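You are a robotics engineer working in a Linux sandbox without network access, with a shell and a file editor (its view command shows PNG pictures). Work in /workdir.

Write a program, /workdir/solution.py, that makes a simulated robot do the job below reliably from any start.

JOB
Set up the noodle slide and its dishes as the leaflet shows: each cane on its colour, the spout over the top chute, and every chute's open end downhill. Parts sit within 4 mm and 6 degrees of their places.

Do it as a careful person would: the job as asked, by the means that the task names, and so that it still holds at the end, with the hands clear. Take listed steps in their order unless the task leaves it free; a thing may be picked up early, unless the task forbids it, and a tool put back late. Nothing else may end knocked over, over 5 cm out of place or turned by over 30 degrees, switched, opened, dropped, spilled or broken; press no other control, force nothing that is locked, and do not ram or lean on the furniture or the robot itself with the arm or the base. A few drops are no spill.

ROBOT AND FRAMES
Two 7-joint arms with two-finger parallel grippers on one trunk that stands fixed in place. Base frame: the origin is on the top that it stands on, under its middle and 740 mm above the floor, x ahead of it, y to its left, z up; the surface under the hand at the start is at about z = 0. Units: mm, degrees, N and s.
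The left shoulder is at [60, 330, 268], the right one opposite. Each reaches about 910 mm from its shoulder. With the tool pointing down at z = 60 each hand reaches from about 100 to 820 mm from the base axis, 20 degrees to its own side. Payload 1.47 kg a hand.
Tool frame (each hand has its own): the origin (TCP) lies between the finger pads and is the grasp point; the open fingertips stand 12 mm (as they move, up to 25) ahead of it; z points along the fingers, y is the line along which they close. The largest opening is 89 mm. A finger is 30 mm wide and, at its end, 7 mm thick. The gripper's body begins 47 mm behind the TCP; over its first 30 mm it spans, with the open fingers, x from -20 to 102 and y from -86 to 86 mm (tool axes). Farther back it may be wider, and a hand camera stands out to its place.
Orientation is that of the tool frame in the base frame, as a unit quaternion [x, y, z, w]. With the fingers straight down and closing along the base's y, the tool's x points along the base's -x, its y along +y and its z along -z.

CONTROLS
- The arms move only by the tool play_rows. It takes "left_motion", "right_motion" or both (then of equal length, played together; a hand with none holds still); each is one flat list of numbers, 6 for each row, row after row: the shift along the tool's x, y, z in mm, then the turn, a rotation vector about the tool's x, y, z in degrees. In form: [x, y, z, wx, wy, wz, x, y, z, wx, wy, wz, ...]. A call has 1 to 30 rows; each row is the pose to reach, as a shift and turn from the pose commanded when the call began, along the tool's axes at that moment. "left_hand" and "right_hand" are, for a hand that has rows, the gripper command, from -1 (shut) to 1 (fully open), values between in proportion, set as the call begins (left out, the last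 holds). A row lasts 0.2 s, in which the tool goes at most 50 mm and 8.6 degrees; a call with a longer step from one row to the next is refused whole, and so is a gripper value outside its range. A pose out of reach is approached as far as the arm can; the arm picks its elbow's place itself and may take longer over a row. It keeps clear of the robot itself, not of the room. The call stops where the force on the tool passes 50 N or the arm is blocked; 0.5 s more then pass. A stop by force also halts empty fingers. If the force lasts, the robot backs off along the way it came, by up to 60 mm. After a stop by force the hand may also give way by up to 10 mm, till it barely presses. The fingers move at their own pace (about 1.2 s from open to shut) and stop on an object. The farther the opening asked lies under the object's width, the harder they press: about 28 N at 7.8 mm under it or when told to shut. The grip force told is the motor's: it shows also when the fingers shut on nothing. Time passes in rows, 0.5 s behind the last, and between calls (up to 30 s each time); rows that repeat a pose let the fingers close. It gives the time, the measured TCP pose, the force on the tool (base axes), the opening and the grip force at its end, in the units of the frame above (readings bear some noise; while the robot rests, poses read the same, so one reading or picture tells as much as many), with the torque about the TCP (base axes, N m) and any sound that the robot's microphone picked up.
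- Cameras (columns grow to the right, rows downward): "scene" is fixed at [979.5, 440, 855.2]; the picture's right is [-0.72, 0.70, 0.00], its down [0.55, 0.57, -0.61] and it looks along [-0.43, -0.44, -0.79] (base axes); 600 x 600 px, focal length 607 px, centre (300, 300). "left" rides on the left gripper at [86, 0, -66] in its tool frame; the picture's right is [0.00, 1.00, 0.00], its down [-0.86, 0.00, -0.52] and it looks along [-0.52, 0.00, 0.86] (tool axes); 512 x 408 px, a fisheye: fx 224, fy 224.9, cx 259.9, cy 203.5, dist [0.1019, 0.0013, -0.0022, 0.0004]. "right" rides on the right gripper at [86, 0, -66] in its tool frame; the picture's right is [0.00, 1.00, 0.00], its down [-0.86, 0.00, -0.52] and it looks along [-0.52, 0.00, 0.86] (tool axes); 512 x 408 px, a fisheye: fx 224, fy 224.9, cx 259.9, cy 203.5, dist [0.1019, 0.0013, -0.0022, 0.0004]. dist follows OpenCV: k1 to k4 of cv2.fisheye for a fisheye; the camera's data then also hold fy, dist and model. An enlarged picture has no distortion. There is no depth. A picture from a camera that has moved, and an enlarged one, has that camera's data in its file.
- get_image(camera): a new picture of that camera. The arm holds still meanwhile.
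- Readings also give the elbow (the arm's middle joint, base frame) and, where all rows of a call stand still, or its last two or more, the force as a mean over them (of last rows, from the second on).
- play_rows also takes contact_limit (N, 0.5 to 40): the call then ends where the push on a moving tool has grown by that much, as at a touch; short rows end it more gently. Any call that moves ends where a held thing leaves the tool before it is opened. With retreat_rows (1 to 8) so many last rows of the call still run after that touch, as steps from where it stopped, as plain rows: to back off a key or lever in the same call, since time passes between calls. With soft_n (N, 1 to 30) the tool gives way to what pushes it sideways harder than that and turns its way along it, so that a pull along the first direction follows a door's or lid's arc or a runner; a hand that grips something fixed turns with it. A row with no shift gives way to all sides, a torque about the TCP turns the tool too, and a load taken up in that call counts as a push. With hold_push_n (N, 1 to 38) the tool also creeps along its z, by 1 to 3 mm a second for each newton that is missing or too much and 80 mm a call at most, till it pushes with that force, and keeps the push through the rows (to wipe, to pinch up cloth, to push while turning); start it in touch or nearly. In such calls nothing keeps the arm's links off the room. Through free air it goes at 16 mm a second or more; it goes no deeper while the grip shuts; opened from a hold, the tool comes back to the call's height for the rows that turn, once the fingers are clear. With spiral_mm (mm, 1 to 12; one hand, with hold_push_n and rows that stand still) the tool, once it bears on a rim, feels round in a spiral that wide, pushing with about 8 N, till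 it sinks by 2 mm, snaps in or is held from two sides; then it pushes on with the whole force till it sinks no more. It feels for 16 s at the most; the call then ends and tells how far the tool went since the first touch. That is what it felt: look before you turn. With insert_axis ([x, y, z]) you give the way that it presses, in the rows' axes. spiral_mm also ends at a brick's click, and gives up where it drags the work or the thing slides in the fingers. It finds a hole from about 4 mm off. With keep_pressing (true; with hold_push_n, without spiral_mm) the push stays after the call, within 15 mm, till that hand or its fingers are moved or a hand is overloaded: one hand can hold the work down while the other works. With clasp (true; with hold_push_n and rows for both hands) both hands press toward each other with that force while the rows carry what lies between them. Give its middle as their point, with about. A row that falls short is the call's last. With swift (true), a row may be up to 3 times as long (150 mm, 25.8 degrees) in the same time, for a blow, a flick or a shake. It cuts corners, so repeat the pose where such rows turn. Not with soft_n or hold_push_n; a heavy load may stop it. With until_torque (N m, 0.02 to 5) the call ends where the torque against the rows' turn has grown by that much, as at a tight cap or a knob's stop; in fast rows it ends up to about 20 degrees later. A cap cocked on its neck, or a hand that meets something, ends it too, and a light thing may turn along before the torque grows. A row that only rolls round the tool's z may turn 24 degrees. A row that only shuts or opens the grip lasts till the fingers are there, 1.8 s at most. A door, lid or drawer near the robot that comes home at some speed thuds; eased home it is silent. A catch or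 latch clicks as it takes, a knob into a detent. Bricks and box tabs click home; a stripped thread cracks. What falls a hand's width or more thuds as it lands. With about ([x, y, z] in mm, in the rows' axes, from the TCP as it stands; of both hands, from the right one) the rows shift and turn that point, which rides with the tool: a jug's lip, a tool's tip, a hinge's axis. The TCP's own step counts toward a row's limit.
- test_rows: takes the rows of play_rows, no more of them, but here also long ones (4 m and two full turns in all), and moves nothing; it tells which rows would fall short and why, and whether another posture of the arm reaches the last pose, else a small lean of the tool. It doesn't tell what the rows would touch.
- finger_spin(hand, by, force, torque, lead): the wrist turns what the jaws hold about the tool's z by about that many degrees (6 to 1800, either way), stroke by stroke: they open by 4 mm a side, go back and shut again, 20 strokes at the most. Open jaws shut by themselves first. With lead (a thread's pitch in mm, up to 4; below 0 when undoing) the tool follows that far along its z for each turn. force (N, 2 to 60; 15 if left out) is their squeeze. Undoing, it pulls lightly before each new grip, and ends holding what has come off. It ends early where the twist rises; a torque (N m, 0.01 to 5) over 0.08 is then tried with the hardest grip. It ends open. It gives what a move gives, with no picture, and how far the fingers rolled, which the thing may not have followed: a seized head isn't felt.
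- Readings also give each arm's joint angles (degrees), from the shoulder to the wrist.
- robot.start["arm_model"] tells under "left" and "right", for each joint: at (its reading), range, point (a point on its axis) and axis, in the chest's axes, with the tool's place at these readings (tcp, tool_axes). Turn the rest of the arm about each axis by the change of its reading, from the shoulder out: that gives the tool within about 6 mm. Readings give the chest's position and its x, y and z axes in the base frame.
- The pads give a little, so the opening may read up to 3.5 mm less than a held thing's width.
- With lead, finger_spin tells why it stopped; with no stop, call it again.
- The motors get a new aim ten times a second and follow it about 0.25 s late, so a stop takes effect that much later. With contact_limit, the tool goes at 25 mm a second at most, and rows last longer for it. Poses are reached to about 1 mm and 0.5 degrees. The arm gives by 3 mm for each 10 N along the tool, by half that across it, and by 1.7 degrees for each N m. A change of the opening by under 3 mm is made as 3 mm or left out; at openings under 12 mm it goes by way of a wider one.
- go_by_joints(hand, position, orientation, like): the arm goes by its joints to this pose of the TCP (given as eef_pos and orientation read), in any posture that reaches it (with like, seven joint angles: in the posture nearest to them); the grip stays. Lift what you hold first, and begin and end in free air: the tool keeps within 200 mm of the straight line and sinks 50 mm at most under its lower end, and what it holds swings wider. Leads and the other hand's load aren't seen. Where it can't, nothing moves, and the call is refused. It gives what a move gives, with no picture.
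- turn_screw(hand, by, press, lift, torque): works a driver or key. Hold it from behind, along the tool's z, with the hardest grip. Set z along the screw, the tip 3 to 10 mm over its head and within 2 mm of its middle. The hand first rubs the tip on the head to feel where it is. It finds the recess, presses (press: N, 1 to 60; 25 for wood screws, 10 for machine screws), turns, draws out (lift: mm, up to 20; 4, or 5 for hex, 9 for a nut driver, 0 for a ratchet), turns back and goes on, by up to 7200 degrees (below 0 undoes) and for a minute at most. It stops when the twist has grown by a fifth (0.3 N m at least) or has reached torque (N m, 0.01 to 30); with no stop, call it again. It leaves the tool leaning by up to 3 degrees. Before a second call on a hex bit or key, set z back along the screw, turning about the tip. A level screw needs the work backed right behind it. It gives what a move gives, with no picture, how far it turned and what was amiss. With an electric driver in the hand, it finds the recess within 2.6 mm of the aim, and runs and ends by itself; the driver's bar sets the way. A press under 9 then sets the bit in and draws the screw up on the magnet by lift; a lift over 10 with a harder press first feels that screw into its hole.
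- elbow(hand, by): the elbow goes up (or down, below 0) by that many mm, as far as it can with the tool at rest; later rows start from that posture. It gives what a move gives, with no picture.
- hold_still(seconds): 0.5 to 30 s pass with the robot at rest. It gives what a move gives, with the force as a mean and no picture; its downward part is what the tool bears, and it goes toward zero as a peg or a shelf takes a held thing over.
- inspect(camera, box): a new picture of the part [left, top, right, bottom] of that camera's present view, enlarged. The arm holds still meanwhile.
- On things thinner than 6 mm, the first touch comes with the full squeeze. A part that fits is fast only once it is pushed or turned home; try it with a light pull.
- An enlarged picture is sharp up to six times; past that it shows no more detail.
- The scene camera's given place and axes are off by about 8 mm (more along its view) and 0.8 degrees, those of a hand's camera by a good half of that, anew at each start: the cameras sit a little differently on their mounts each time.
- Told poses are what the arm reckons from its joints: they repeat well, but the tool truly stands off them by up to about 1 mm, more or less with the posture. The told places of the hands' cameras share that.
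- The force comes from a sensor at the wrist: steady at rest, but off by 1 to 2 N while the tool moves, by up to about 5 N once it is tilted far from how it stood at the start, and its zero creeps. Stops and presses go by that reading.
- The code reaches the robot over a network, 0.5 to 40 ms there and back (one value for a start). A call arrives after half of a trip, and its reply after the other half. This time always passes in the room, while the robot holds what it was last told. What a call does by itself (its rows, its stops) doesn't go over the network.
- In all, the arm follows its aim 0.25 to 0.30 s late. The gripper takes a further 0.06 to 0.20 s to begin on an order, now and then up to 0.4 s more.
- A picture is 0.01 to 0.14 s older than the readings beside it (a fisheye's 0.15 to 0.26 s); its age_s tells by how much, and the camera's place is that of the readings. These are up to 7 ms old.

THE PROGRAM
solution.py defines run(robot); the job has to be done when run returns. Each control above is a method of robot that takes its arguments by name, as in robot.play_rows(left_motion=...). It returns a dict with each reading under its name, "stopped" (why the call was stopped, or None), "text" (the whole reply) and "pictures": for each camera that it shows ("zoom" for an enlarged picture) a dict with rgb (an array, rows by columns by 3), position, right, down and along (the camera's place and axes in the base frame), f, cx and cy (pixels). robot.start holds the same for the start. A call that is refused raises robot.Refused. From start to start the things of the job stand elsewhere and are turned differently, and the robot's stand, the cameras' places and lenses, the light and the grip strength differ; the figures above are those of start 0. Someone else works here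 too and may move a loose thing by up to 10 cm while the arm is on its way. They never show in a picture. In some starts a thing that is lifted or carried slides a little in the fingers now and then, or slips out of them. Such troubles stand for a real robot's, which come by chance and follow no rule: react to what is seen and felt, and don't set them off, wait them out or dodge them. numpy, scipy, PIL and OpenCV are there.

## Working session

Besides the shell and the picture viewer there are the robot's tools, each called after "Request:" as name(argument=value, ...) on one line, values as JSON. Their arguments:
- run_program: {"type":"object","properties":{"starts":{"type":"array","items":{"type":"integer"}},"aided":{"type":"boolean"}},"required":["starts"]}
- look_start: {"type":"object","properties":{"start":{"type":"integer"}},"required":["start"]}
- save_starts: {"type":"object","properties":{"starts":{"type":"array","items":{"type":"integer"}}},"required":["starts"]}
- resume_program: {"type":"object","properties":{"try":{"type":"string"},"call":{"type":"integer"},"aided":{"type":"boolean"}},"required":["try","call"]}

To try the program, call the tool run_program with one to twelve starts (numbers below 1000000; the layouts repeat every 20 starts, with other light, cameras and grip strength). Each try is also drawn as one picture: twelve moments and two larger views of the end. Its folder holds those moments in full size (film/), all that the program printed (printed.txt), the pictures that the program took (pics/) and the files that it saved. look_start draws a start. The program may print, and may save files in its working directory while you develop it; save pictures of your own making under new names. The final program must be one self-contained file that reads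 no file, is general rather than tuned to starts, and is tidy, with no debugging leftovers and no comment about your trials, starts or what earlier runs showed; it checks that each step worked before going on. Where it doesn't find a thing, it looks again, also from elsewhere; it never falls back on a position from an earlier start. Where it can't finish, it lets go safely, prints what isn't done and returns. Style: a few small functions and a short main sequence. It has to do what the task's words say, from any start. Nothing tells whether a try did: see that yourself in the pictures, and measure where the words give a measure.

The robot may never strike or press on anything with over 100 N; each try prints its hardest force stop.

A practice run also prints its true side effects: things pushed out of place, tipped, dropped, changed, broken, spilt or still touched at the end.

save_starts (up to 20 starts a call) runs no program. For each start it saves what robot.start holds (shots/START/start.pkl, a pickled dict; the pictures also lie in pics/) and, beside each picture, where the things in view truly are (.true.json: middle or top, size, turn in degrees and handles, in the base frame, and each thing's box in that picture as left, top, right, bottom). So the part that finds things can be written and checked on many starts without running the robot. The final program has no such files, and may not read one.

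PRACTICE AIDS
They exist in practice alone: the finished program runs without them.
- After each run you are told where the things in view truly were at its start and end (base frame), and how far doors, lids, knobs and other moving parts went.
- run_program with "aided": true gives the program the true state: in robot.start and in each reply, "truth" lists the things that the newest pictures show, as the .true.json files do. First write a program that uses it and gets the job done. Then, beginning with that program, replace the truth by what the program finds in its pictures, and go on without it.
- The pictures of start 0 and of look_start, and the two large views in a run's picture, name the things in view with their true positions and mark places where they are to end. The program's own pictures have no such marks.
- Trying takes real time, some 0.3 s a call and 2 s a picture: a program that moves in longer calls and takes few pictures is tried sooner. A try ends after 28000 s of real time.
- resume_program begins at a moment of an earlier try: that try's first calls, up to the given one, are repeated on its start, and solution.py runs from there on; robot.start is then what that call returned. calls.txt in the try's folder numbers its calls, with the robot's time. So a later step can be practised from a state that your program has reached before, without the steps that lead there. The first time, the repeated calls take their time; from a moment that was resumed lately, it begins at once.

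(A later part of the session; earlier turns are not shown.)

View /workdir/runs/011_start0/film.png

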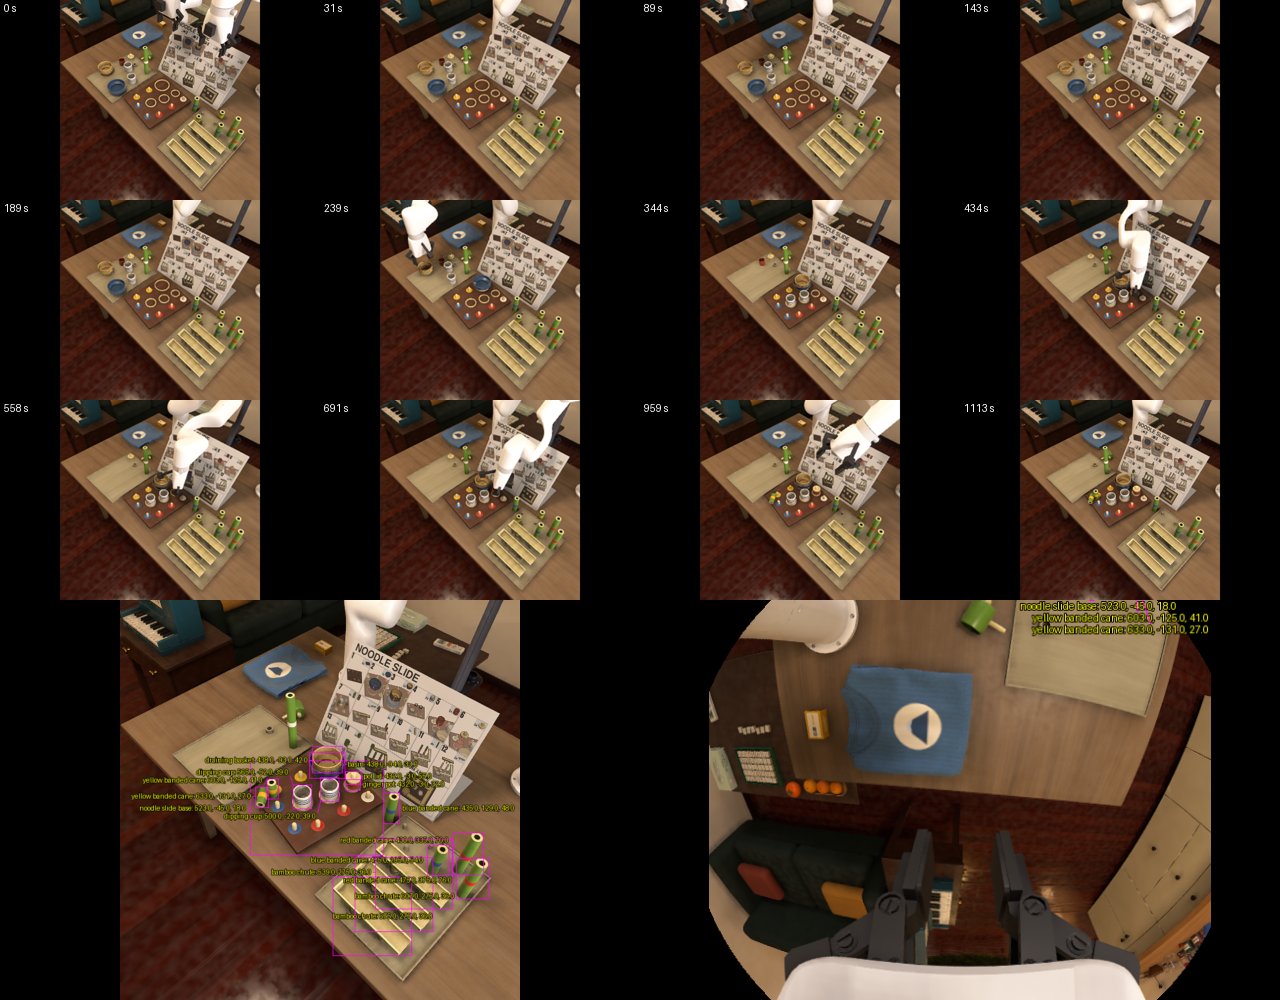

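```bash
cd /workdir && ./lg 011_start0 | sed -n '/try_step s74/,/study s86/p' | cut -c1-230; echo; ./lg 011_start0 | sed -n '/try_step s13/,/try_step s49/p' | grep -v "pin_down\|plan_step\|watch" | cut -c1-170
```

```text
>> try_step s74 call 173 pot 
>> watch s75 call 173 
 174 388.00 r 24 [330.2 -520.5 360 0.3 0 95.1] F [-0.4 -0.3 -0.1] w 88.7 el 544 [-4 -31 -21 121 -11 87 -118] 
 = plan_step s76-77 pot -> PLAN right <pot [554.9 -380.9 6.7 0.8 -0.2 -90.7] true-est [-0.1 -1.1 -0.4] tilt 0 yaw -28.0> open 60 gcost 3.2 g [-0 0 35.3] src [555.4 -381 42 -0.8 0.2 -30.7] roll 205 dst [438.3 -1.7 51.3 -0 0 -51.6] 
 177 392.50 r 1 right_hand [330.4 -520.4 359.8 0.2 0 94.9] F [-0.4 -0.5 -0.1] w 59.6 el 544 [-4 -31 -21 121 -11 87 -118] 
 178 398.30 r 26 [554.8 -381.4 89 -0.8 0.1 -30.7] F [-0.4 -0.1 0] w 59.6 el 534 [-6 16 0 120 0 43 24] 
 = pin_down s78-79 <pot [555 -381.4 6.5 0.1 0.3 -89.7] true-est [-0.1 -0.7 -0.4] tilt 0 yaw -28.0> v79,v80 3 -> 0.72 cpu 0.6
 181 399.90 r 2 [555.9 -380.4 90.5 -0.3 -0.3 -30.7] F [-0.4 -0.4 -0.2] w 59.6 el 535 [-6 16 0 120 0 43 25] 
 182 402.70 r 11 contact_limit [555.5 -381.2 41.6 -0.4 -0.2 -30.7] F [-0.5 -0.4 0] w 59.6 el 520 [-6 22 0 121 0 36 25] 
 = pin_down s80-81 <pot [554.8 -381.2 6 0.3 -0.2 -91.2] true-est [0.1 -0.7 0.1] tilt 0 yaw -28.0> v81 3 -> 0.76 cpu 0.2
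 184 404.80 r 1 right_hand [555.6 -381.2 41.9 -0.3 -0.3 -30.7] F [-0.5 -0.3 0.1] w 38.0 el 520 [-6 22 0 121 0 36 25] 
 185 406.60 r 6 [555.8 -381.8 66.6 -0.3 -0.3 -30.7] F [-0.3 -0.3 -0.5] w 38.0 el 528 [-6 19 0 121 0 39 25] 
 miss True [0.2 -0.6 0.7] [0 -0 0]
 186 411.90 r 21 [437.2 -2.4 68.7 -0.1 0 -51.3] F [-0.6 -0.4 -0.5] w 38.0 el 526 [19 20 22 121 -11 40 100] 
 miss True [-1.1 -0.7 -0.6] [0 0.1 0.3]
 = align s82-83 <pot [436.8 -2.9 33.6 0.9 0.4 -112.6] true-est [0 -0.3 -0.3] tilt 0 yaw -49.0> v82,v83 -> 0.75 cpu 0.8
 189 413.70 r 2 [437.1 -1.4 59.5 0.9 0.3 -51.3] F [-0.4 -0.4 -0.6] w 38.0 el 524 [19 21 22 122 -13 38 101] 
 miss True [-1.1 0.1 -0.6] [-0.1 -0.2 -0]
 190 415.20 r 6 contact_limit [437.4 -1.3 54.2 1 0.4 -51.3] F [-0.1 -0.2 -0.4] w 38.0 el 522 [19 21 21 122 -13 37 102] stopped in row 5 (right hand): the force on the tool changed by as much as was asked; the commanded pose now li
 miss False [-0.8 0.2 4.6] [-0 -0.2 -0]
 191 432.30 r 3 hold_push_n spiral_mm [433.9 -5.2 50.6 0.9 0.3 -51.2] F [0.4 -1.6 8.2] w 36.7 el 523 [20 21 20 123 -13 36 101] the right tool went since the first touch=[-3.6, -4.2, -1.4]
 miss True [-3.5 -3.9 -3.6] [-0.1 0 0.2]
 192 433.90 r 1 right_hand [433.8 -5.6 50.5 0.8 0.3 -51.2] F [-0.5 -0.4 -0.2] w 59.9 el 523 [20 21 20 123 -13 36 101] 
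 193 435.60 r 6 [430.5 -5.2 93.7 0.9 0.2 -51.2] F [-0.5 -0.3 -0.2] w 59.9 el 537 [19 15 22 122 -9 42 99] 
 = align s84-85 <pot [436.4 -6.7 17.1 -0.2 0.5 -111.8] true-est [-0.3 -1.4 -0.9] tilt 0 yaw -37.0> v84,v85 -> 0.73 cpu 0.9
 = seated pot False [-1.3 -5.2 1.1 -0.3 0.4 -105.2]
>> study s86 call 195 <pot [436.4 -6.7 17.1 -0.2 0.5 -111.8] true-est [-0.3 -1.4 -0.9] tilt 0 yaw -37.0>

>> try_step s13 call 62 basin 
 63 189.50 l 23 [330.1 520 359.2 -0 -0 -94.9] F [0.3 -0.7 0.1] w 88.7 el 551 [-33 -28 -1 122 0 86 -129] 
 66 193.50 r 1 right_hand [330.6 -520.1 359.9 -0.1 -0.1 94.6] F [-0.4 -0.1 0] w 28.4 el 551 [-31 -28 -2 121 -1 86 -128] 
 67 197.80 r 18 [683 -244.7 98.8 0.6 -0.3 88.7] F [-0.4 -0.1 0] w 28.4 el 463 [-6 39 18 85 -14 57 -72] 
 70 199.30 r 2 [683.6 -245.1 97.5 0.2 -0.7 88.7] F [-0.6 0 -0.3] w 28.4 el 461 [-5 39 18 84 -14 58 -72] 
 71 202.10 r 11 contact_limit [684.6 -246 49.1 0.2 -0.7 88.7] F [-0.3 -0.2 0] w 28.4 el 443 [-5 44 17 85 -16 52 -71] 
 73 203.60 r 1 right_hand [684.5 -246.1 49.2 0.2 -0.7 88.7] F [-0.6 -0.6 0] w 5.6 el 443 [-5 44 17 85 -16 52 -71] 
 74 205.40 r 6 [684.9 -246.2 73.7 0.2 -0.7 88.7] F [-0.4 -0.2 -1.3] w 5.6 el 453 [-5 41 17 84 -15 55 -72] 
 miss True [0.4 -0.1 0.5] [0 0 -0]
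 75 211.50 r 26 [432.1 -132.6 77.5 -0.2 0.3 -21.5] F [-0.3 -0.2 -1.1] w 5.6 el 554 [9 5 18 138 -2 36 51] 
 miss True [-0.2 1.1 0.5] [0.3 0.2 0.2]
 = align s21-22 <basin [446.9 -90.6 34.9 -0.1 0.3 161] true-est [0.1 -0.5 -0.7] tilt 0 yaw -1.0> v34,v35 -> 0.83 cpu 0.6
 78 213.10 r 2 [434.8 -132.9 77.1 -1.8 -4.8 -21.5] F [-0.4 -0.3 -0.9] w 5.6 el 550 [10 8 18 133 -8 42 57] 
 miss True [0.3 0.1 0.4] [0.3 -0.4 0]
 79 215.50 r 9 contact_limit [434.3 -134 60.4 -0.2 0.6 -21.6] F [-0.7 -0.2 -1.3] w 5.6 el 550 [8 8 18 138 -3 33 51] 
 miss True [0 -0.2 0] [0.1 -0 -0.1]
 80 216.60 r 3 contact_limit [434.2 -133.5 58.8 -0.3 0.6 -21.6] F [-1.6 -0.9 2.5] w 5.6 el 550 [8 8 18 138 -3 33 51] 
 miss True [-0.1 0.3 1.9] [0.1 0.1 -0.1]
 81 218.00 r 1 right_hand [434.2 -133.8 57 -0.3 0.6 -21.6] F [-0.5 -0.1 -0.1] w 28.1 el 549 [8 9 18 138 -3 32 51] 
 82 219.70 r 6 [434.5 -134.3 105.3 -0.3 0.8 -21.6] F [-0.5 -0.2 -0.2] w 28.1 el 559 [8 2 19 136 0 41 48] 
 = align s23-24 <basin [448.8 -91.9 15.9 0.1 -0 161.4] true-est [0.2 -0.1 0.1] tilt 0 yaw -1.0> v36,v37 -> 0.78 cpu 0.7
 = seated basin True [-0.2 -0.3 -0.1 0.1 -0 168.1]
>> try_step s25 call 84 basket 
 85 226.30 r 26 [329.8 -518.9 360.9 -0 0.2 94.9] F [-0.4 -0.1 -0.2] w 28.1 el 528 [15 -37 -34 120 -19 91 -108] 
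 86 227.90 r go_by_joints hand position like orientation [330 -519.9 359.4 -0 0.2 94.9] F [-0.6 0.1 0] w 28.1 el 551 [-31 -28 -2 121 -1 86 -128] 
 89 235.40 r 1 right_hand [329.9 -520.3 359.9 0 -0 94.9] F [-0.3 -0.1 -0.3] w 88.7 el 551 [-31 -28 -2 121 -1 86 -128] 
 90 239.00 r 15 [601 -400.3 101.3 -0.5 -0.2 90.2] F [-0.2 -0.1 -0.3] w 88.7 el 516 [-17 23 10 108 -5 49 -93] 
 93 240.50 r 2 [601.3 -400.6 101.8 -0.4 -0.2 90.2] F [-0.3 -0.2 -0.2] w 88.7 el 516 [-17 23 10 108 -5 49 -93] 
 94 243.20 r 11 contact_limit [601.7 -400.9 52.8 -0.4 -0.2 90.2] F [-0.4 -0.3 0.1] w 88.7 el 501 [-16 28 10 109 -7 43 -92] 
 96 245.10 r 1 right_hand [601.5 -400.9 53 -0.4 -0.2 90.2] F [-0.6 -0.1 0.2] w 79.9 el 501 [-16 28 10 109 -7 43 -92] 
 97 246.90 r 6 [601.9 -400.9 76.9 -0.4 -0.2 90.2] F [-0.3 -0.1 -0.5] w 79.9 el 509 [-17 26 10 108 -6 46 -92] 
 miss True [0.4 0 -0.1] [-0 -0 0]
 98 254.00 r 30 [449 -91.5 103.6 0.1 0.1 -36.6] F [-0.2 -0.2 -0.6] w 79.9 el 550 [5 8 26 129 -5 42 72] 
 miss True [-0 0.1 -0.1] [0.1 -0.1 0]
 = align s33-34 <basket [449.2 -92.3 56.7 -0.1 0.7 143.4] true-est [-0.1 0 -0.3] tilt 1 yaw 54.0> v43,v44 -> 0.66 cpu 0.8
 101 255.80 r 2 [448.7 -91.3 94.4 0.1 0.7 -36.6] F [-0.4 -0.1 -0.4] w 79.9 el 549 [5 9 26 130 -5 40 72] 
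 miss True [-0.2 0.1 0.5] [-0.1 -0 0]
 102 259.40 r 16 contact_limit [449.1 -91.2 66.9 0.1 0.7 -36.6] F [-0.6 -0.2 0.4] w 79.9 el 541 [2 14 28 131 -10 36 75] stopped in row 16 (right hand): the force on the t
 miss False [0.2 0.2 2.5] [-0.1 -0 0]
 103 260.40 r 1 right_hand [449 -91.3 66.8 0.1 0.7 -36.6] F [-0.3 -0.2 -0.1] w 88.7 el 541 [2 14 28 131 -10 36 75] 
 104 262.10 r 6 [449.3 -91.4 115.2 0.1 0.7 -36.6] F [-0.4 -0.1 -0.2] w 88.7 el 553 [1 7 30 129 -4 43 71] 
 = align s35-36 <basket [448.9 -91.6 19.9 0.2 0.4 144.8] true-est [-0 0.4 0.3] tilt 0 yaw 54.0> v45,v46 -> 0.77 cpu 0.7
 = seated basket True [-0.1 0 0.9 0.1 0.4 151.4]
>> try_step s37 call 106 cup 
 107 269.40 r 29 [330.2 -520 360 -0.1 0.1 94.9] F [-0.5 -0.2 0] w 88.7 el 536 [7 -34 -29 121 -16 89 -112] 
 110 272.90 r 1 right_hand [330.2 -519.9 359.9 -0.1 0.1 94.9] F [-0.5 -0.3 -0.1] w 68.0 el 536 [7 -34 -29 121 -16 89 -112] 
 111 276.80 r 16 [544.2 -235.1 93.9 0.3 -0 104.5] F [-0.3 -0.3 -0.2] w 68.0 el 537 [22 15 -11 122 4 43 -96] 
 114 278.50 r 2 [544.5 -235 93.2 -0.1 -0.3 105.1] F [-0.3 -0.3 -0.3] w 68.0 el 537 [22 15 -11 121 4 43 -96] 
 115 281.20 r 11 contact_limit [544.3 -236.3 45.4 -0.1 -0.3 105.1] F [-0.3 -0.2 -0.1] w 68.0 el 523 [21 21 -10 122 5 36 -98] 
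 117 283.50 r 1 right_hand [544.6 -236.1 45.9 -0.1 -0.3 104.7] F [-0.4 -0.2 0] w 44.5 el 523 [21 21 -10 122 5 36 -97] 
 118 285.20 r 6 [544.2 -235.9 70 -0.1 -0.3 104.7] F [-0.1 -0.3 -0.8] w 44.5 el 531 [21 18 -10 122 4 40 -96] 
 miss True [-0.4 0.2 0.1] [0 0 0]
 119 290.20 r 21 [507 -17.2 73.8 0.1 -0.1 23.5] F [-0.2 -0.1 -0.4] w 44.5 el 509 [43 25 -9 109 5 44 7] 
 miss True [-0 -0.4 -0.5] [-0.1 -0.1 0.2]
 = align s45-46 <cup [507.3 -17.7 34.3 0.1 1.1 -166.8] true-est [0.6 0.2 -0.9] tilt 1 yaw 8.0> v52,v53 -> 0.73 cpu 0.9
 122 292.10 r 2 [506.6 -17.3 64.7 0.4 0.9 23.3] F [-0.3 -0.2 -0.7] w 44.5 el 508 [43 26 -9 111 6 42 6] 
 miss True [-0 -0.3 0.2] [-0.1 -0.1 -0.2]
 123 294.10 r 7 contact_limit [506.8 -17.3 56 0.2 0.9 23.7] F [-1.9 -0.8 3.6] w 44.5 el 504 [43 27 -8 110 6 41 6] 
 miss True [0.2 -0.3 2] [-0.1 0.1 0.1]
 124 295.60 r 1 right_hand [506.8 -17.4 56 0.3 0.9 23.8] F [-0.3 -0.2 -0.2] w 67.7 el 505 [43 27 -8 111 6 41 6] 
 125 297.40 r 6 [506.4 -17.7 102.4 0.4 0.9 23.8] F [-0.2 -0.2 -0.5] w 67.7 el 519 [43 22 -9 109 5 47 7] 
 = align s47-48 <cup [507.4 -16.9 15.6 0.1 -0.1 -163.6] true-est [0.6 -0.1 0.4] tilt 0 yaw 9.0> v54,v55 -> 0.75 cpu 0.9
 = seated cup True [0.4 -0.1 -0.4 0.1 -0.1 -157]
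>> try_step s49 call 127 cup 
>> try_step s135 call 288 pot 
 289 641.10 r 14 [329.8 -520.3 359.8 0.1 -0.1 94.9] F [-0.3 -0.3 0] w 88.7 el 551 [-32 -28 -2 122 -1 86 -129] 
 292 648.20 l 1 left_hand [330.3 519.5 359.2 -0 -0 -94.9] F [0.5 0.1 -0.1] w 59.9 el 551 [-32 -28 -1 122 0 86 -129] 
 293 652.80 l 20 [417.7 11.4 101.4 13 -15.5 -49.2] F [0.7 -0.5 0] w 59.9 el 537 [-61 -20 106 138 57 23 -51] 
 296 654.60 l 2 [418.3 10.8 100.4 13.1 -15.4 -49.2] F [0.5 -0.2 -0.4] w 59.9 el 537 [-62 -20 106 138 58 23 -51] 
 297 657.40 l 11 contact_limit [430.1 -1.9 55.5 13.1 -15.4 -49.2] F [0.3 0.1 0] w 59.9 el 510 [-77 -29 122 133 73 23 -62] 
 299 659.60 l 1 left_hand [429.6 -2.1 55.8 13.1 -15.4 -49.2] F [0.3 0.3 0.4] w 36.7 el 510 [-77 -29 122 133 72 23 -62] 
 300 661.30 l 6 [429.9 -1.6 79 13.1 -15.4 -49.2] F [0.1 -0.2 -0.5] w 36.7 el 520 [-72 -26 116 134 66 24 -57] 
 miss True [0.3 0.5 -0.8] [-0 -0 -0]
 301 663.30 l 7 [436.3 0.8 72.9 6.1 -7.8 -51.6] F [0.4 -0.6 -0.2] w 36.7 el 502 [-75 -33 115 126 53 39 -48] 
 miss True [-0.1 0.2 -0.2] [0 0.1 -0]
 = align s143-144 <pot [437.8 -0.9 35.3 0.4 0.9 68.1] true-est [1.1 -1.3 -0] tilt 1 yaw 144.0> v128,v129 -> 0.78 cpu 0.8
 304 665.20 l 2 [436.3 -1 62.8 6.4 -6.7 -52] F [0.4 -0.8 -0.1] w 36.7 el 495 [-76 -35 116 126 53 39 -48] 
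 miss True [-0.2 -0.4 0.2] [0.2 0.1 -0.2]
 305 666.70 l 7 contact_limit [437.1 -1.2 59.4 6.4 -6.7 -51.8] F [0.5 -0.2 0.3] w 36.7 el 493 [-77 -35 117 125 54 38 -48] stopped in row 5 (left hand): the force on the t
 miss False [0.6 -0.6 7.3] [0.2 0.1 -0]
 306 674.80 l 3 hold_push_n spiral_mm [440 9.1 59.5 6.6 -7.1 -51.7] F [-3.4 1.1 9.5] w 36.7 el 496 [-77 -34 117 127 55 38 -50] the left tool went since the first touch=[2
 miss False [2.9 10.3 0.1] [-0.5 -0.2 0.1]
 307 676.40 l 5 [436.6 0 67.6 6.5 -6.7 -51.7] F [0.5 0 -0.3] w 36.7 el 496 [-75 -34 115 126 53 39 -47] 
 miss True [0.1 0.6 -4] [0.2 0 0.1]
 = align s145-146 <pot [438.9 -0.3 28.9 -0.3 -1.1 71.5] true-est [0.2 -1.4 0.5] tilt 1 yaw 144.0> v130,v131 -> 0.73 cpu 0.9
 310 678.30 l 2 [435.8 0.1 72.5 6.1 -7.8 -51.5] F [0.7 -0.5 -0.5] w 36.7 el 500 [-75 -33 115 126 53 39 -48] 
 miss True [-0.4 0.8 -0.2] [0.1 0.1 0]
 = align s147-148 <pot [437.5 -1.7 35.3 1 0.2 73.3] true-est [0.2 -1.4 -0] tilt 0 yaw 144.0> v132,v133 -> 0.75 cpu 0.9
 313 680.30 l 2 [435.6 0.6 61.8 6.9 -7.8 -51.6] F [0.7 -0.2 -0.2] w 36.7 el 496 [-76 -34 116 127 55 37 -49] 
 miss True [-0.3 0.7 -0.3] [-0.2 0.2 0.1]
 314 681.70 l 7 contact_limit [436.8 -0.2 59.4 6.9 -7.8 -51.6] F [0.4 -0.3 0.3] w 36.7 el 495 [-77 -34 117 126 56 37 -49] stopped in row 4 (left hand): the force on the t
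 miss False [0.9 -0.1 7.8] [-0.2 0.2 0.1]
 315 690.50 l 3 hold_push_n spiral_mm [434 -0 53.6 6.8 -7.6 -50.5] F [0 0 0.3] w 36.7 el 492 [-77 -35 117 127 57 37 -49] stopped in row 3 (left hand): it sank and bears a
 miss False [-2.8 0.2 -5.8] [0 0.3 1]
 316 691.90 l 1 left_hand [434.1 -0 53.5 6.8 -7.6 -50.5] F [0.4 0 0.1] w 59.9 el 492 [-77 -35 118 127 57 37 -49] 
 317 693.40 l 5 [428.4 6 100.8 6.8 -7.6 -50.5] F [0.8 -0.3 0.1] w 59.9 el 513 [-67 -30 106 128 48 41 -43] 
 = align s149-150 <pot [438.5 -1.4 15.8 0.4 0.2 72.5] true-est [-1.6 -1.7 0.3] tilt 0 yaw 145.0> v134,v135 -> 0.74 cpu 0.9
 = seated pot True [0.1 0.4 -0.2 0.3 0.2 79.1]
>> try_step s151 call 319 lid 
 320 699.20 l 20 [331 519.9 360.5 0.1 -0.1 -94.6] F [0.9 -0.2 0.3] w 59.9 el 551 [-35 -28 0 121 0 86 -129] 
 323 702.40 r 1 right_hand [330.4 -519.7 359.7 0.1 -0.1 94.9] F [-0.4 -0.5 0] w 36.0 el 551 [-32 -28 -1 122 -1 86 -129] 
 324 709.10 r 30 [420.4 -397.9 95.4 -0.4 -0.1 -74] F [-0.3 -0.2 -0.1] w 36.0 el 560 [-70 -12 60 147 16 39 51] 
 325 709.80 r 1 [420.2 -397.9 95.3 -0.1 -0.2 -74] F [-0.5 -0.3 0] w 36.0 el 560 [-70 -12 60 148 16 39 50] 
 328 711.40 r 2 [420.6 -398 94.2 0.3 -0 -74.1] F [-0.3 -0.3 -0.1] w 36.0 el 560 [-69 -12 60 148 17 38 50] 
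 329 714.20 r 11 contact_limit [419.8 -397.7 46.1 0.2 -0.1 -74] F [-0.3 -0.4 -0.1] w 36.0 el 559 [-75 3 64 150 -7 27 69] 
 331 715.80 r 1 right_hand [420 -397.7 46.2 0.2 -0.1 -74] F [-0.4 -0.4 0.1] w 14.0 el 559 [-75 3 64 150 -7 27 69] 
 332 717.50 r 6 [419.6 -398.4 70.2 0.2 -0.1 -74] F [-0.5 -0.4 -0.4] w 14.0 el 561 [-77 -6 68 149 11 33 55] 
 miss True [-0.4 -0.7 0] [0 0 0]
 333 724.50 r 28 [437.6 -2.3 99.8 0 -0 23.5] F [-0.4 -0.4 -0.1] w 13.7 el 511 [-83 -29 119 118 32 51 -5] 
 miss True [-0.7 -0.6 -1.2] [-0 -0 0.2]
 = align s159-160 <lid [439.8 -1 59.3 -0.3 0.2 9.3] true-est [-1.7 -1.1 1.8] tilt 0 yaw 81.0> v141,v142 -> 0.78 cpu 0.9
 336 726.40 r 2 [436 -3.4 91.6 -0.3 0.3 23.7] F [-0.4 -0.4 -0.2] w 13.7 el 510 [-84 -29 120 119 34 50 -6] 
 miss True [-0.4 -0.2 0.1] [0.1 0 0.1]
 337 728.40 r 7 contact_limit [435.9 -2.8 80.1 -0.2 0.3 23.7] F [-0.2 -0.2 0.6] w 13.7 el 505 [-85 -30 122 119 35 49 -7] 
 miss True [-0.5 0.4 0.1] [0.1 -0.1 0.1]
 338 729.50 r 1 right_hand [435.9 -2.8 80 -0.2 0.3 23.7] F [-0.4 -0.5 0] w 35.6 el 505 [-85 -30 122 119 35 49 -7] 
 339 731.20 r 6 [435.9 -3.3 127.9 -0.2 0.3 23.7] F [-0.4 -0.4 -0.2] w 35.6 el 522 [-80 -25 116 117 29 53 -3] 
 = align s161-162 <lid [437.7 -1.6 39.7 -0.1 -0.2 8.6] true-est [-0.7 -0.4 1.4] tilt 0 yaw 81.0> v143,v144 -> 0.88 cpu 1.0
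 = seated lid True [-0.6 0.1 -1.3 -0.1 -0.2 15.3]
>> try_step s163 call 341 yellow cane 
 342 737.50 r 22 [329 -519.3 361 0 -0.3 94.9] F [-0.3 -0.3 0] w 35.6 el 360 [-105 79 140 114 -53 128 -67] 
 343 741.10 r go_by_joints hand position like orientation [330.4 -519.8 360.7 0.1 -0.1 94.9] F [-0.1 -0.1 -0.1] w 35.6 el 551 [-31 -28 -2 121 -1 86 -128] 
 346 744.00 l 1 left_hand [330.8 519.2 360.4 -0 -0 -95.1] F [0.8 -0.6 0.6] w 46.1 el 551 [-35 -28 0 121 0 86 -130] 
 347 749.60 l 25 [473.2 185.2 99.8 9.6 2.9 14.7] F [0.9 -0.5 -0.1] w 46.1 el 514 [-71 -32 93 138 43 38 5] 
 350 751.30 l 2 [472.8 185.3 98.6 10.1 3.1 14.7] F [0.7 -0.5 0.1] w 46.1 el 513 [-71 -32 94 139 43 38 5] 
 351 754.00 l 11 contact_limit [481.6 187.2 51.6 10.1 3.1 14.7] F [0.6 -0.5 0.2] w 46.1 el 501 [-84 -33 109 137 50 31 1] 
 353 755.70 l 1 left_hand [481.4 187.3 51.6 9.9 3.1 14.7] F [0.7 -0.7 0.2] w 22.3 el 502 [-84 -33 109 137 50 31 1] 
 354 757.20 l 5 [480.9 187.4 76 9.9 3.1 14.7] F [0.7 -0.5 -0.4] w 22.3 el 508 [-79 -32 102 138 46 34 3] 
 miss True [-0.5 0.1 0.4] [0 -0 -0]
 355 762.00 l 19 [601.3 -123.3 94.6 4.3 -8.9 -66.5] F [0.7 -0.4 0.1] w 22.3 el 399 [-117 -56 140 67 42 60 -47] 
 miss True [0.9 0.4 0.2] [0.2 -0.3 0.2]
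 = align s171-172 <yellow cane [603.2 -124.1 48.7 0.3 0.7 -172.1] true-est [-1.4 -0.2 0.5] tilt 0 yaw -135.0> v150,v151 -> 0.73 cpu 0.8
< truncated lines 161-171 >
...<yellow cane [591.6 -129.9 16.2 -0.1 0.1 -169.9] true-est [-0.5 -1.1 -0.2] tilt 0 yaw -135.0>
 365 787.80 l 23 [332.5 522.3 357.5 -0 -0.6 -94.9] F [0.8 -0.4 0] w 46.4 el 454 [-130 58 133 117 -39 105 -87] 
 366 791.50 l go_by_joints hand position like orientation [330 520.1 359.7 0.2 -0 -94.8] F [1.4 -0.8 0.1] w 46.4 el 551 [-31 -28 -2 122 -1 86 -128] 
 367 794.60 r 12 [573.5 -277.5 327.3 -9.3 34.1 152.4] F [-0.5 0.1 -0.2] w 35.6 el 532 [-13 17 4 83 32 95 -156] 
 368 796.20 r 1 right_hand [573.5 -277.8 327.5 -9.3 34.1 152.4] F [-0.7 0 0.1] w 88.4 el 532 [-13 17 4 83 32 95 -156] 
 370 800.90 r 20 [661 -200 348.2 3.4 14.9 7.6] F [-0.7 -0.3 0] w 88.4 el 512 [11 24 -7 67 17 83 -4] 
 = study s175-178 <yellow cane [590.8 -129.6 16.6 -0.2 -0.1 -169.2] true-est [0.3 -1.4 -0.5] tilt 0 yaw -135.0> -> True cpu 1.3
 = seated yellow cane False [-9.8 -5.4 0.6 -0.2 -0.1 -162.6]
!! try_step it does not sit right
>> try_step s179 call 372 yellow cane 
 373 805.80 r 17 [329.4 -520.5 359.9 0 -0 94.8] F [-0.5 0.1 -0.2] w 88.4 el 542 [-1 -32 -24 121 -12 88 -116] 
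 376 808.40 r 1 right_hand [329.8 -520.3 360 0 -0 94.6] F [-0.5 0.1 -0.3] w 46.1 el 542 [-1 -31 -24 121 -12 88 -116] 
 377 812.80 r 19 [589.3 -129.5 100.4 0.1 0 40.7] F [-0.4 -0.2 -0.2] w 46.1 el 507 [15 26 6 103 -3 50 -17] 
 380 814.40 r 2 [589.4 -129.5 100.9 0.2 0.2 40.7] F [-0.4 -0.1 -0.3] w 46.1 el 507 [15 26 6 103 -3 50 -17] 
 381 817.10 r 11 contact_limit [590.7 -129.8 52.8 0.1 0 40.7] F [-0.4 -0.3 -0.2] w 46.1 el 491 [15 31 5 104 -4 44 -17] 
 383 818.80 r 1 right_hand [591 -130.1 53.1 0.2 0.1 40.7] F [0.1 -0.7 -0.1] w 23.9 el 491 [15 31 5 104 -4 44 -17] 
 384 820.30 r 5 [590.6 -130.1 77.5 0.2 0.2 40.7] F [-0.3 -0.2 -0.5] w 23.9 el 500 [15 28 5 104 -3 47 -17] 
 miss True [-0.4 0 0.4] [0.1 0 0]
 385 823.80 r 14 [601.1 -125.3 84.1 0.1 -0 -21.6] F [-0.4 -0.3 -0.5] w 23.9 el 495 [24 30 -4 100 2 49 40] 
 miss True [-0 0 -0.5] [-0 -0.1 0.1]
 = align s187-188 <yellow cane [600.9 -125.7 46.8 -0.2 -0.2 128.3] true-est [0.2 -0.2 0.3] tilt 0 yaw 164.0> v162,v163 -> 0.70 cpu 0.9
 388 825.70 r 2 [601.3 -124.1 75.7 -0.1 -0.1 -21.5] F [-0.5 -0.3 -0.3] w 23.9 el 492 [24 31 -4 100 2 48 40] 
 miss True [-0.2 0.7 -0.6] [0.1 -0 0.1]
 389 827.20 r 13 contact_limit [601.9 -124.2 72.9 -0.2 -0.2 -21.5] F [-0.7 -0.4 0.2] w 23.9 el 491 [24 31 -4 100 2 48 40] stopped in row 5 (right hand): the force on the 
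 miss False [0.4 0.6 21.1] [-0 0 0.1]
 390 834.80 r 3 hold_push_n spiral_mm [604.8 -118.7 61.7 0.1 -0.1 -21.6] F [-0.7 -0.2 0.5] w 23.6 el 484 [24 33 -4 99 2 47 40] stopped in row 3 (right hand): it sank and 
 miss False [2.9 5.5 -11.2] [0.1 -0.2 -0.1]
 391 836.50 r 6 [601.3 -124.3 85.2 0.1 -0 -21.6] F [-0.4 -0.4 -0.4] w 23.6 el 495 [24 30 -4 100 2 49 40] 
 miss True [-0.2 0.5 -0.1] [0.2 -0.2 -0]
 = align s189-190 <yellow cane [600.2 -124.2 48 2.1 -0.7 127.8] true-est [0.9 -0.5 0.5] tilt 3 yaw 166.0> v164,v165 -> 0.67 cpu 0.8
 394 838.40 r 2 [600.9 -124.7 76.5 2.1 -1 -21.6] F [-0.4 -0.3 -0.3] w 23.6 el 496 [25 29 -5 102 1 45 42] 
 miss True [0 0.3 0.3] [-0.2 0.1 -0]
 395 840.00 r 14 contact_limit [601.2 -124.6 72.5 2 -1 -21.6] F [-0.9 -0.6 0.2] w 23.6 el 494 [25 30 -5 102 1 45 42] stopped in row 5 (right hand): the force on the tool 
 miss False [0.3 0.4 20.8] [-0.2 0.2 -0]
 396 846.10 r 3 hold_push_n spiral_mm [602.6 -120.6 62.1 1.8 -1 -21.4] F [-0.7 -0.5 1] w 22.3 el 488 [25 32 -4 101 1 44 42] stopped in row 3 (right hand): it sank and bea
 miss False [1.4 4 -10.4] [-0.1 0.2 0.1]
 397 847.90 r 6 [601.6 -124.7 85 2.2 -0.7 -21.7] F [-0.3 -0.2 -0.5] w 22.3 el 499 [25 29 -4 102 1 46 41] 
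 miss True [0.7 0.3 -0.2] [0.1 -0 -0.1]
 = align s191-192 <yellow cane [603.2 -126 47.3 3 -1.2 128.3] true-est [0.5 -0.5 0.3] tilt 5 yaw -176.0> v166,v167 -> 0.63 cpu 0.8
 400 849.70 r 2 [597.8 -123.4 85.8 5.4 -2.1 -21.5] F [-0.5 -0.2 -0.3] w 22.3 el 505 [27 27 -6 106 -1 42 45] 
 miss True [0.2 -0.1 0.3] [-0.2 -0.2 0.2]
 = align s193-194 <yellow cane [601.4 -124.8 49.2 0.7 -0.9 131.1] true-est [0.3 0.2 -0] tilt 1 yaw -176.0> v168,v169 -> 0.72 cpu 0.8
 403 851.60 r 2 [596.4 -123.1 75.9 6.3 -2.8 -21.5] F [-0.5 -0.5 -0.6] w 22.3 el 503 [28 27 -6 107 -2 40 46] 
 miss True [-0.7 0.3 0.4] [0.1 -0.2 -0]
 404 853.10 r 14 contact_limit [597.2 -123.1 71.8 6.3 -2.8 -21.6] F [-0.8 -0.7 0.4] w 22.3 el 501 [28 28 -6 107 -2 39 46] stopped in row 5 (right hand): the force on the 
 miss False [0.1 0.3 20.8] [0.1 -0.2 -0.2]
 405 859.00 r 3 hold_push_n spiral_mm [597.9 -116.8 62.4 6.5 -2.8 -21.7] F [0 0.2 0.6] w 22.3 el 497 [29 29 -6 107 -2 38 47] stopped in row 3 (right hand): it sank and be
 miss False [0.7 6.3 -9.4] [0.1 -0.1 -0.1]
 406 860.80 r 6 [597.5 -123.4 84.9 6.1 -3.1 -21.1] F [-0.5 -0.4 -0.6] w 22.3 el 505 [28 27 -6 106 -3 41 46] 
 miss True [0.4 -0 0.4] [-0.2 0.1 0.3]
 = align s195-196 <yellow cane [601.7 -125.2 48.9 0.9 0.1 135.3] true-est [-0.1 0.2 0.2] tilt 1 yaw -177.0> v170,v171 -> 0.75 cpu 0.8
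 409 862.60 r 2 [596.5 -122.9 75 6.9 -3 -21.1] F [-0.4 -0.4 -0.3] w 22.3 el 503 [29 27 -7 108 -3 39 46] 
 miss True [0.1 0.7 0.1] [0 0.1 0]
 410 864.10 r 14 contact_limit [596.7 -122.9 71.7 6.9 -3 -21.1] F [-0.5 -0.5 0.3] w 22.3 el 502 [29 28 -7 108 -3 39 46] stopped in row 5 (right hand): the force on the to
 miss False [0.3 0.7 21.3] [0 0.1 0]
 411 868.30 r 3 hold_push_n spiral_mm [598.9 -120.6 62.9 6.8 -3.3 -21.1] F [0.5 -0.1 0.6] w 22.3 el 497 [29 29 -7 107 -3 38 47] stopped in row 3 (right hand): it sank and
 miss False [2.2 2.3 -8.8] [-0.2 0 -0]
 412 870.10 r 6 [596.6 -123.9 83.4 6.8 -3.3 -21.1] F [-0.5 -0.3 -0.3] w 22.3 el 506 [29 26 -7 107 -3 40 46] 
 miss True [0.2 -0.3 -0.5] [-0.2 0.1 0]
>> put_back s197 call 412 PLAN right <yellow cane [590.8 -129.6 16.6 -0.2 -0.1 -169.2] true-est [11.3 4.6 32.5] tilt 1 yaw -177.0> open 46 gcost 2.1 g [-0 0 36.6] src [59
 413 873.50 r 14 [586.5 -132.9 76.3 6.2 5 40.8] F [-0.4 -0.4 -0.4] w 22.3 el 513 [12 24 8 113 -1 34 -20] 
 miss True [-0.4 0.1 -0.1] [0.2 -0 0.1]
 414 875.10 r 14 contact_limit [587.2 -133 71.7 6.2 5 40.8] F [-0.7 -0.5 0.3] w 22.3 el 512 [12 25 8 113 -1 33 -20] stopped in row 5 (right hand): the force on the tool c
 miss False [0.3 -0 21.3] [0.2 -0 0.1]
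 415 876.40 r 1 right_hand [587.2 -133 71.7 6.2 5 40.8] F [-0.5 -0.4 -0.2] w 46.4 el 512 [12 25 8 113 -1 33 -20] 
 416 878.20 r 6 [581.4 -136.8 119.2 6.1 4.8 40.9] F [-0.5 -0.2 -0.4] w 46.4 el 528 [11 18 8 113 0 39 -21] 
!! try_step it does not go into its seat
>> try_step s198 call 416 yellow cane 
 417 882.60 r 19 [328.6 -520.6 360.1 0.1 -0.1 94.8] F [-0.3 -0.2 -0.3] w 46.4 el 543 [-3 -31 -22 121 -11 87 -117] 
>> study s200 call 419 <yellow cane [591.1 -129.5 35.8 -0.2 -0.3 -162.7] true-est [36 3.6 -24.8] tilt 90 yaw -54.0>
 420 886.10 r 12 [577.1 -268.5 327.5 -9.6 33.8 153.1] F [-0.3 -0.2 -0.1] w 46.4 el 528 [9 19 -24 82 40 99 -160] 
 421 887.40 r 1 right_hand [577 -268.6 327.9 -9.4 33.9 152.8] F [-0.3 -0.2 -0.2] w 88.4 el 529 [9 19 -24 82 40 99 -160] 
 423 892.10 r 20 [653 -142.2 349.2 2.8 6 13] F [-0.5 -0.2 -0.2] w 88.4 el 490 [37 33 -38 57 25 91 -7] 
 = study s200-203 <yellow cane [594.4 -127.3 35.2 17.8 -4.1 -161.7] true-est [24.8 3.1 -20.5] tilt 90 yaw -54.0> -> False cpu 1.2
>> search s204 call 425 [602.2 -129.1 58.9] 160 (180, 80, -30) True
 426 897.10 r 17 [330.6 -520.7 360.2 -0.1 0.2 95.1] F [-0.3 -0.2 -0.4] w 88.4 el 495 [35 -47 -43 119 -30 97 -96] 
 427 899.20 r go_by_joints hand position like orientation [330.1 -520.3 359.7 0.1 0.1 95.1] F [-0.5 -0.4 -0.3] w 88.4 el 551 [-31 -28 -2 121 -1 86 -129] 
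 429 902.50 r 13 [537.8 -150.1 348 -1 10 157.4] F [-0.6 -0.5 -0.1] w 88.4 el 556 [-1 4 18 92 8 80 -141] 
 431 906.60 r 17 [570.7 -275.4 315.2 15.1 37 41.3] F [-0.6 -0.3 -0.3] w 88.4 el 563 [-13 -2 3 115 48 65 -79] 
 433 910.30 r 15 [612.2 -103.4 333.6 10.2 -12.5 -28.6] F [-0.5 -0.6 -0.4] w 88.4 el 519 [12 22 22 73 -24 84 64] 
>> study s205 call 434 <yellow cane [606.9 -139.7 27.9 46.5 33.5 125.7] true-est [-0.2 -0.9 -4.4] tilt 90 yaw -54.0>
 435 918.10 r 14 [660.9 -168.9 330.8 2.2 20.6 55.1] F [-0.5 -0.5 -0.3] w 88.4 el 504 [-17 29 37 70 2 77 -42] 
 437 921.20 r 12 [575.4 -377.4 347.3 24.4 31.2 -19.3] F [-0.6 -0.4 -0.1] w 88.4 el 564 [-48 -5 25 113 49 66 -28] 
 439 925.00 r 12 [422.8 -78.2 326.3 35.2 -22.1 -82.9] F [-0.6 -0.9 -0.1] w 88.4 el 417 [-36 -63 67 127 20 57 92] 
 441 929.10 r 17 [517.3 108.1 353 29.6 -22.3 40.3] F [-0.5 -0.9 -0.2] w 88.4 el 452 [-88 -46 115 60 2 83 3] 
 = study s205-208 <yellow cane [606.8 -140.2 27.3 46.2 33.8 126.2] true-est [0.1 -0.6 -3.7] tilt 90 yaw -54.0> -> True cpu 2.0
 + <yellow cane [606.8 -140.2 27.3 46.2 33.8 126.2] true-est [0.1 -0.6 -3.7] tilt 90 yaw -54.0>
 444 936.70 l 14 [387.1 256.8 95.3 -6.8 -6.8 -133.6] F [0.7 -0.5 0.4] w 46.4 el 565 [21 -8 -12 149 8 44 -130] 
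 447 938.30 l 2 [387.4 257 94.3 -7.1 -7 -133.7] F [0.6 -0.7 -0.1] w 46.4 el 565 [21 -8 -13 149 8 45 -131] 
 448 941.10 l 11 contact_limit [380.3 251.9 47.2 -7.1 -7 -133.7] F [1.1 -0.4 -0.2] w 46.4 el 562 [22 -1 -12 152 13 35 -135] 
 450 942.90 l 1 left_hand [380.6 251.9 47.4 -7.1 -7 -134] F [0.7 -0.3 0] w 22.3 el 562 [22 -1 -12 152 13 35 -135] 
 451 944.70 l 6 [380.2 252.2 71.3 -7.1 -7 -134] F [0.9 -0.6 -0.5] w 22.3 el 565 [22 -5 -12 151 10 40 -132] 
 miss True [-0.4 0.3 -0.1] [-0 -0 -0]
 452 946.90 l 26 [400.9 215 171.6 -5.4 -6.7 -125.3] F [0.8 -0.6 0.1] w 22.3 el 565 [22 -14 -7 141 7 56 -114] left hand out of reach, approached as far as the arm can=row 
 miss False [-197.2 339.2 75.3] [1.3 1.1 -103.8]
>> put_back s215 call 452 PLAN left <yellow cane [378.7 249 -0.2 -0 -0.3 -89] true-est [0.3 0.2 0.3] tilt 0 yaw -75.0> open 46 gcost 2.3 g [3.2 0 48.3] src [380.9 251 48.
 453 948.70 l 6 [380.9 252.1 71.8 -6.9 -6.8 -133.6] F [0.2 -0.4 0] w 22.3 el 565 [21 -5 -12 151 10 40 -132] 
 miss True [-0 1.1 -0.3] [0.1 0.1 0.3]
 454 952.10 l 14 contact_limit [381.1 250.9 47.2 -6.9 -6.8 -133.6] F [0.6 -0.4 0.2] w 22.3 el 562 [22 -1 -11 152 13 35 -134] stopped in row 14 (left hand): the force on t
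 miss False [0.2 -0.1 1.1] [0.1 0.1 0.3]
 455 953.40 l 1 left_hand [381.1 250.9 47.2 -6.9 -6.8 -133.6] F [0.5 -0.3 -0.2] w 46.4 el 562 [22 -1 -11 152 13 35 -134] 
 456 955.00 l 5 [386.6 256.9 95.2 -6.9 -6.8 -133.6] F [0.6 -0.3 0.3] w 46.4 el 565 [20 -8 -12 149 8 45 -131] 
!! try_step the left arm did not get through
>> try_step s216 call 456 yellow cane 
 457 958.70 l 14 [329.9 520.1 360.4 -0.2 -0.1 -94.8] F [0.8 -0.6 -0.3] w 46.4 el 539 [4 -33 -27 121 -14 89 -114] 
 458 963.00 r 17 [330.7 -521.2 360.4 0 -0.2 94.9] F [-0.2 -0.5 -0.3] w 88.4 el 548 [-14 -29 -15 121 -7 86 -122] 
 461 968.80 l 14 [382.1 259.7 95 -2.4 -9.4 -103.8] F [0.8 -0.3 -0.1] w 46.4 el 565 [20 -12 -13 154 10 39 -104] 
 464 970.50 l 2 [382.3 259.9 95.2 -2.3 -9.3 -103.6] F [0.6 -0.4 -0.2] w 46.4 el 565 [20 -12 -13 154 10 39 -104] 
 465 973.20 l 11 contact_limit [380.1 252.7 47.6 -2.8 -8.9 -103.5] F [0.6 -0.5 0.1] w 46.4 el 564 [23 -3 -13 156 17 29 -108] 
 467 975.20 l 1 left_hand [380.1 252.7 47.7 -2.7 -8.9 -103.5] F [0.8 -0.4 0.2] w 23.6 el 564 [23 -3 -13 156 17 29 -108] 
 468 977.00 l 6 [380.3 252.6 72.2 -2.8 -8.9 -103.5] F [0.8 -0.3 -0.1] w 23.6 el 565 [21 -8 -12 155 13 34 -105] 
 miss True [0.2 -0.1 0.5] [0 0.2 -0]
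 469 982.50 l 22 [598.3 -123.8 95.8 9.3 -3.6 -21.6] F [0.8 -0.5 -0.2] w 22.3 el 426 [41 47 -1 71 -3 51 21] 
 miss True [0.2 0.4 -0.5] [0 -0 -0]
 = align s224-225 <yellow cane [605.7 -127 46.8 -0.9 -0.1 -7.9] true-est [0.7 0 1.4] tilt 1 yaw -2.0> v194,v195 -> 0.80 cpu 0.9
 472 984.50 l 2 [595.4 -122.1 97.3 8.5 -3.7 -21.6] F [1.1 -0.6 -0.4] w 22.3 el 428 [41 47 0 71 -2 52 20] 
 miss True [0.9 -0 0.2] [0 -0 -0]
 = align s226-227 <yellow cane [602.5 -125.3 48.6 0.1 0.1 -6.8] true-est [0.5 0.2 0.4] tilt 1 yaw -2.0> v196,v197 -> 0.81 cpu 0.9
 475 986.50 l 2 [594 -122.4 88.5 8.5 -3.7 -21.6] F [0.4 -0.2 -0.3] w 22.3 el 427 [41 47 0 72 -2 50 21] 
 miss True [-0 -0.2 0.8] [-0.1 0.1 0]
 476 988.00 l 14 contact_limit [594.1 -122.7 85.9 8.5 -3.7 -21.6] F [0.6 -0.3 0.8] w 22.3 el 426 [41 47 0 72 -2 50 21] stopped in row 5 (left hand): the force on the tool
 miss False [0.1 -0.5 22.7] [-0.1 0.1 0]
 477 1005.20 l 3 hold_push_n spiral_mm [585.5 -125.9 82.5 9 -4.6 -21.7] F [1 -4.7 8.3] w 22.0 el 432 [41 46 0 76 -3 47 21] the left tool went since the first touch=[-8.9,
 miss False [-8.6 -3.2 -3.4] [-0.9 -0.5 -0.2]
 478 1006.70 l 5 [594.5 -116.9 87.5 7.6 -2.7 -21.6] F [0.9 -0.3 0.1] w 22.0 el 425 [41 48 0 71 -3 52 20] 
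 miss False [0.5 5.3 -9.2] [0.9 0.9 0.1]
 = align s228-229 <yellow cane [600.4 -120.7 38.6 2.4 -0.8 -6.8] true-est [-0.4 2.1 0.9] tilt 7 yaw 1.0> v198,v199 -> 0.59 cpu 0.9
 481 1008.70 l 2 [592 -120.9 97.1 10.3 -3.5 -21.5] F [0.6 -1 -0.3] w 22.0 el 436 [42 45 -1 75 -4 49 22] 
 miss True [-1.2 -0.1 0.6] [0 -0.2 0.2]
 = align s230-231 <yellow cane [597.8 -123.6 49.2 2.7 -1.7 -8] true-est [1 0.4 1.4] tilt 4 yaw 1.0> v200,v201 -> 0.76 cpu 0.9
 484 1010.60 l 2 [593.3 -121.3 87.1 13.1 -5.3 -21.4] F [0.8 -0.8 -0.2] w 22.0 el 441 [42 44 -2 80 -5 41 23] 
 miss True [0.2 -0.1 0.7] [-0.1 -0.3 -0]
 485 1014.00 l 14 contact_limit [594.1 -121.3 63.2 13.4 -5.2 -21.3] F [3.9 -0.1 1.6] w 22.0 el 432 [43 46 -2 81 -5 38 24] 
 miss True [1 -0.1 1.3] [-0 -0.5 0.1]
 486 1015.30 l 1 left_hand [593.4 -121.3 61.6 13.1 -4.9 -21.4] F [0.7 -0.9 0.1] w 46.4 el 430 [43 46 -2 80 -5 39 24] 
 487 1016.90 l 5 [582.4 -117.5 108.3 13.1 -4.9 -21.4] F [1.1 -0.7 -0.3] w 46.4 el 457 [43 40 -2 83 -5 43 24] 
 = align s232-233 <yellow cane [604.3 -123.5 14.2 -0.6 -0.9 -9] true-est [-1.1 -1.1 2] tilt 0 yaw 2.0> v202,v203 -> 0.84 cpu 0.8
 = seated yellow cane False [3 2.2 -1.8 -0.5 -1 -2.4]
>> study s234 call 489 <yellow cane [604.3 -123.5 14.2 -0.6 -0.9 -9] true-est [-1.1 -1.1 2] tilt 0 yaw 2.0>
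 490 1023.40 l 24 [327.4 519.7 359.7 0.1 0.2 -94.8] F [0.6 -0.4 -0.1] w 46.4 el 521 [19 -39 -36 121 -22 92 -105] 
 491 1025.10 l go_by_joints hand position like orientation [330.5 519.4 360 -0 -0.2 -94.9] F [0.8 -0.7 -0.2] w 46.4 el 551 [-31 -28 -2 121 -1 86 -128] 
 492 1028.20 r 12 [586.5 -273.3 327.3 -9 34 152.4] F [-0.1 -0.2 -0.3] w 88.4 el 525 [0 20 -11 79 37 98 -158] 
 494 1031.70 r 14 [636.7 -168.5 330.2 2 20.7 55.9] F [-0.4 -0.4 -0.6] w 88.4 el 526 [20 20 -16 78 26 79 -56] 
 = study s234-237 <yellow cane [603 -123.5 16.9 -0.3 -0.1 -9.6] true-est [0.2 -1.5 -0.8] tilt 0 yaw 2.0> -> True cpu 1.3
 = seated yellow cane True [1.6 2.1 0.9 -0.3 -0.2 -3]
>> try_step s238 call 496 yellow cane 
 497 1036.00 r 13 [330 -520.4 360.8 -0 0.2 94.6] F [-0.2 -0.3 -0.4] w 88.4 el 536 [7 -34 -29 121 -16 89 -112] 
 500 1047.50 r 1 right_hand [330.3 -520.2 360.8 -0.1 0.1 94.6] F [-0.3 -0.5 -0.4] w 33.7 el 536 [7 -34 -29 121 -16 89 -112] 
!! try_step the right hand has no clear way
>> try_step s242 call 500 yellow cane 
!! try_step the right hand has no clear way
>> try_step s246 call 502 yellow cane 
!! try_step no hand can take it
>> try_step s249 call 504 yellow cane 
!! try_step no hand can take it
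>> try_step s252 call 506 yellow cane 
!! try_step no hand can take it
>> try_step s255 call 508 yellow cane 
!! try_step no hand can take it
END cpu 280.73 real 1526.49
```

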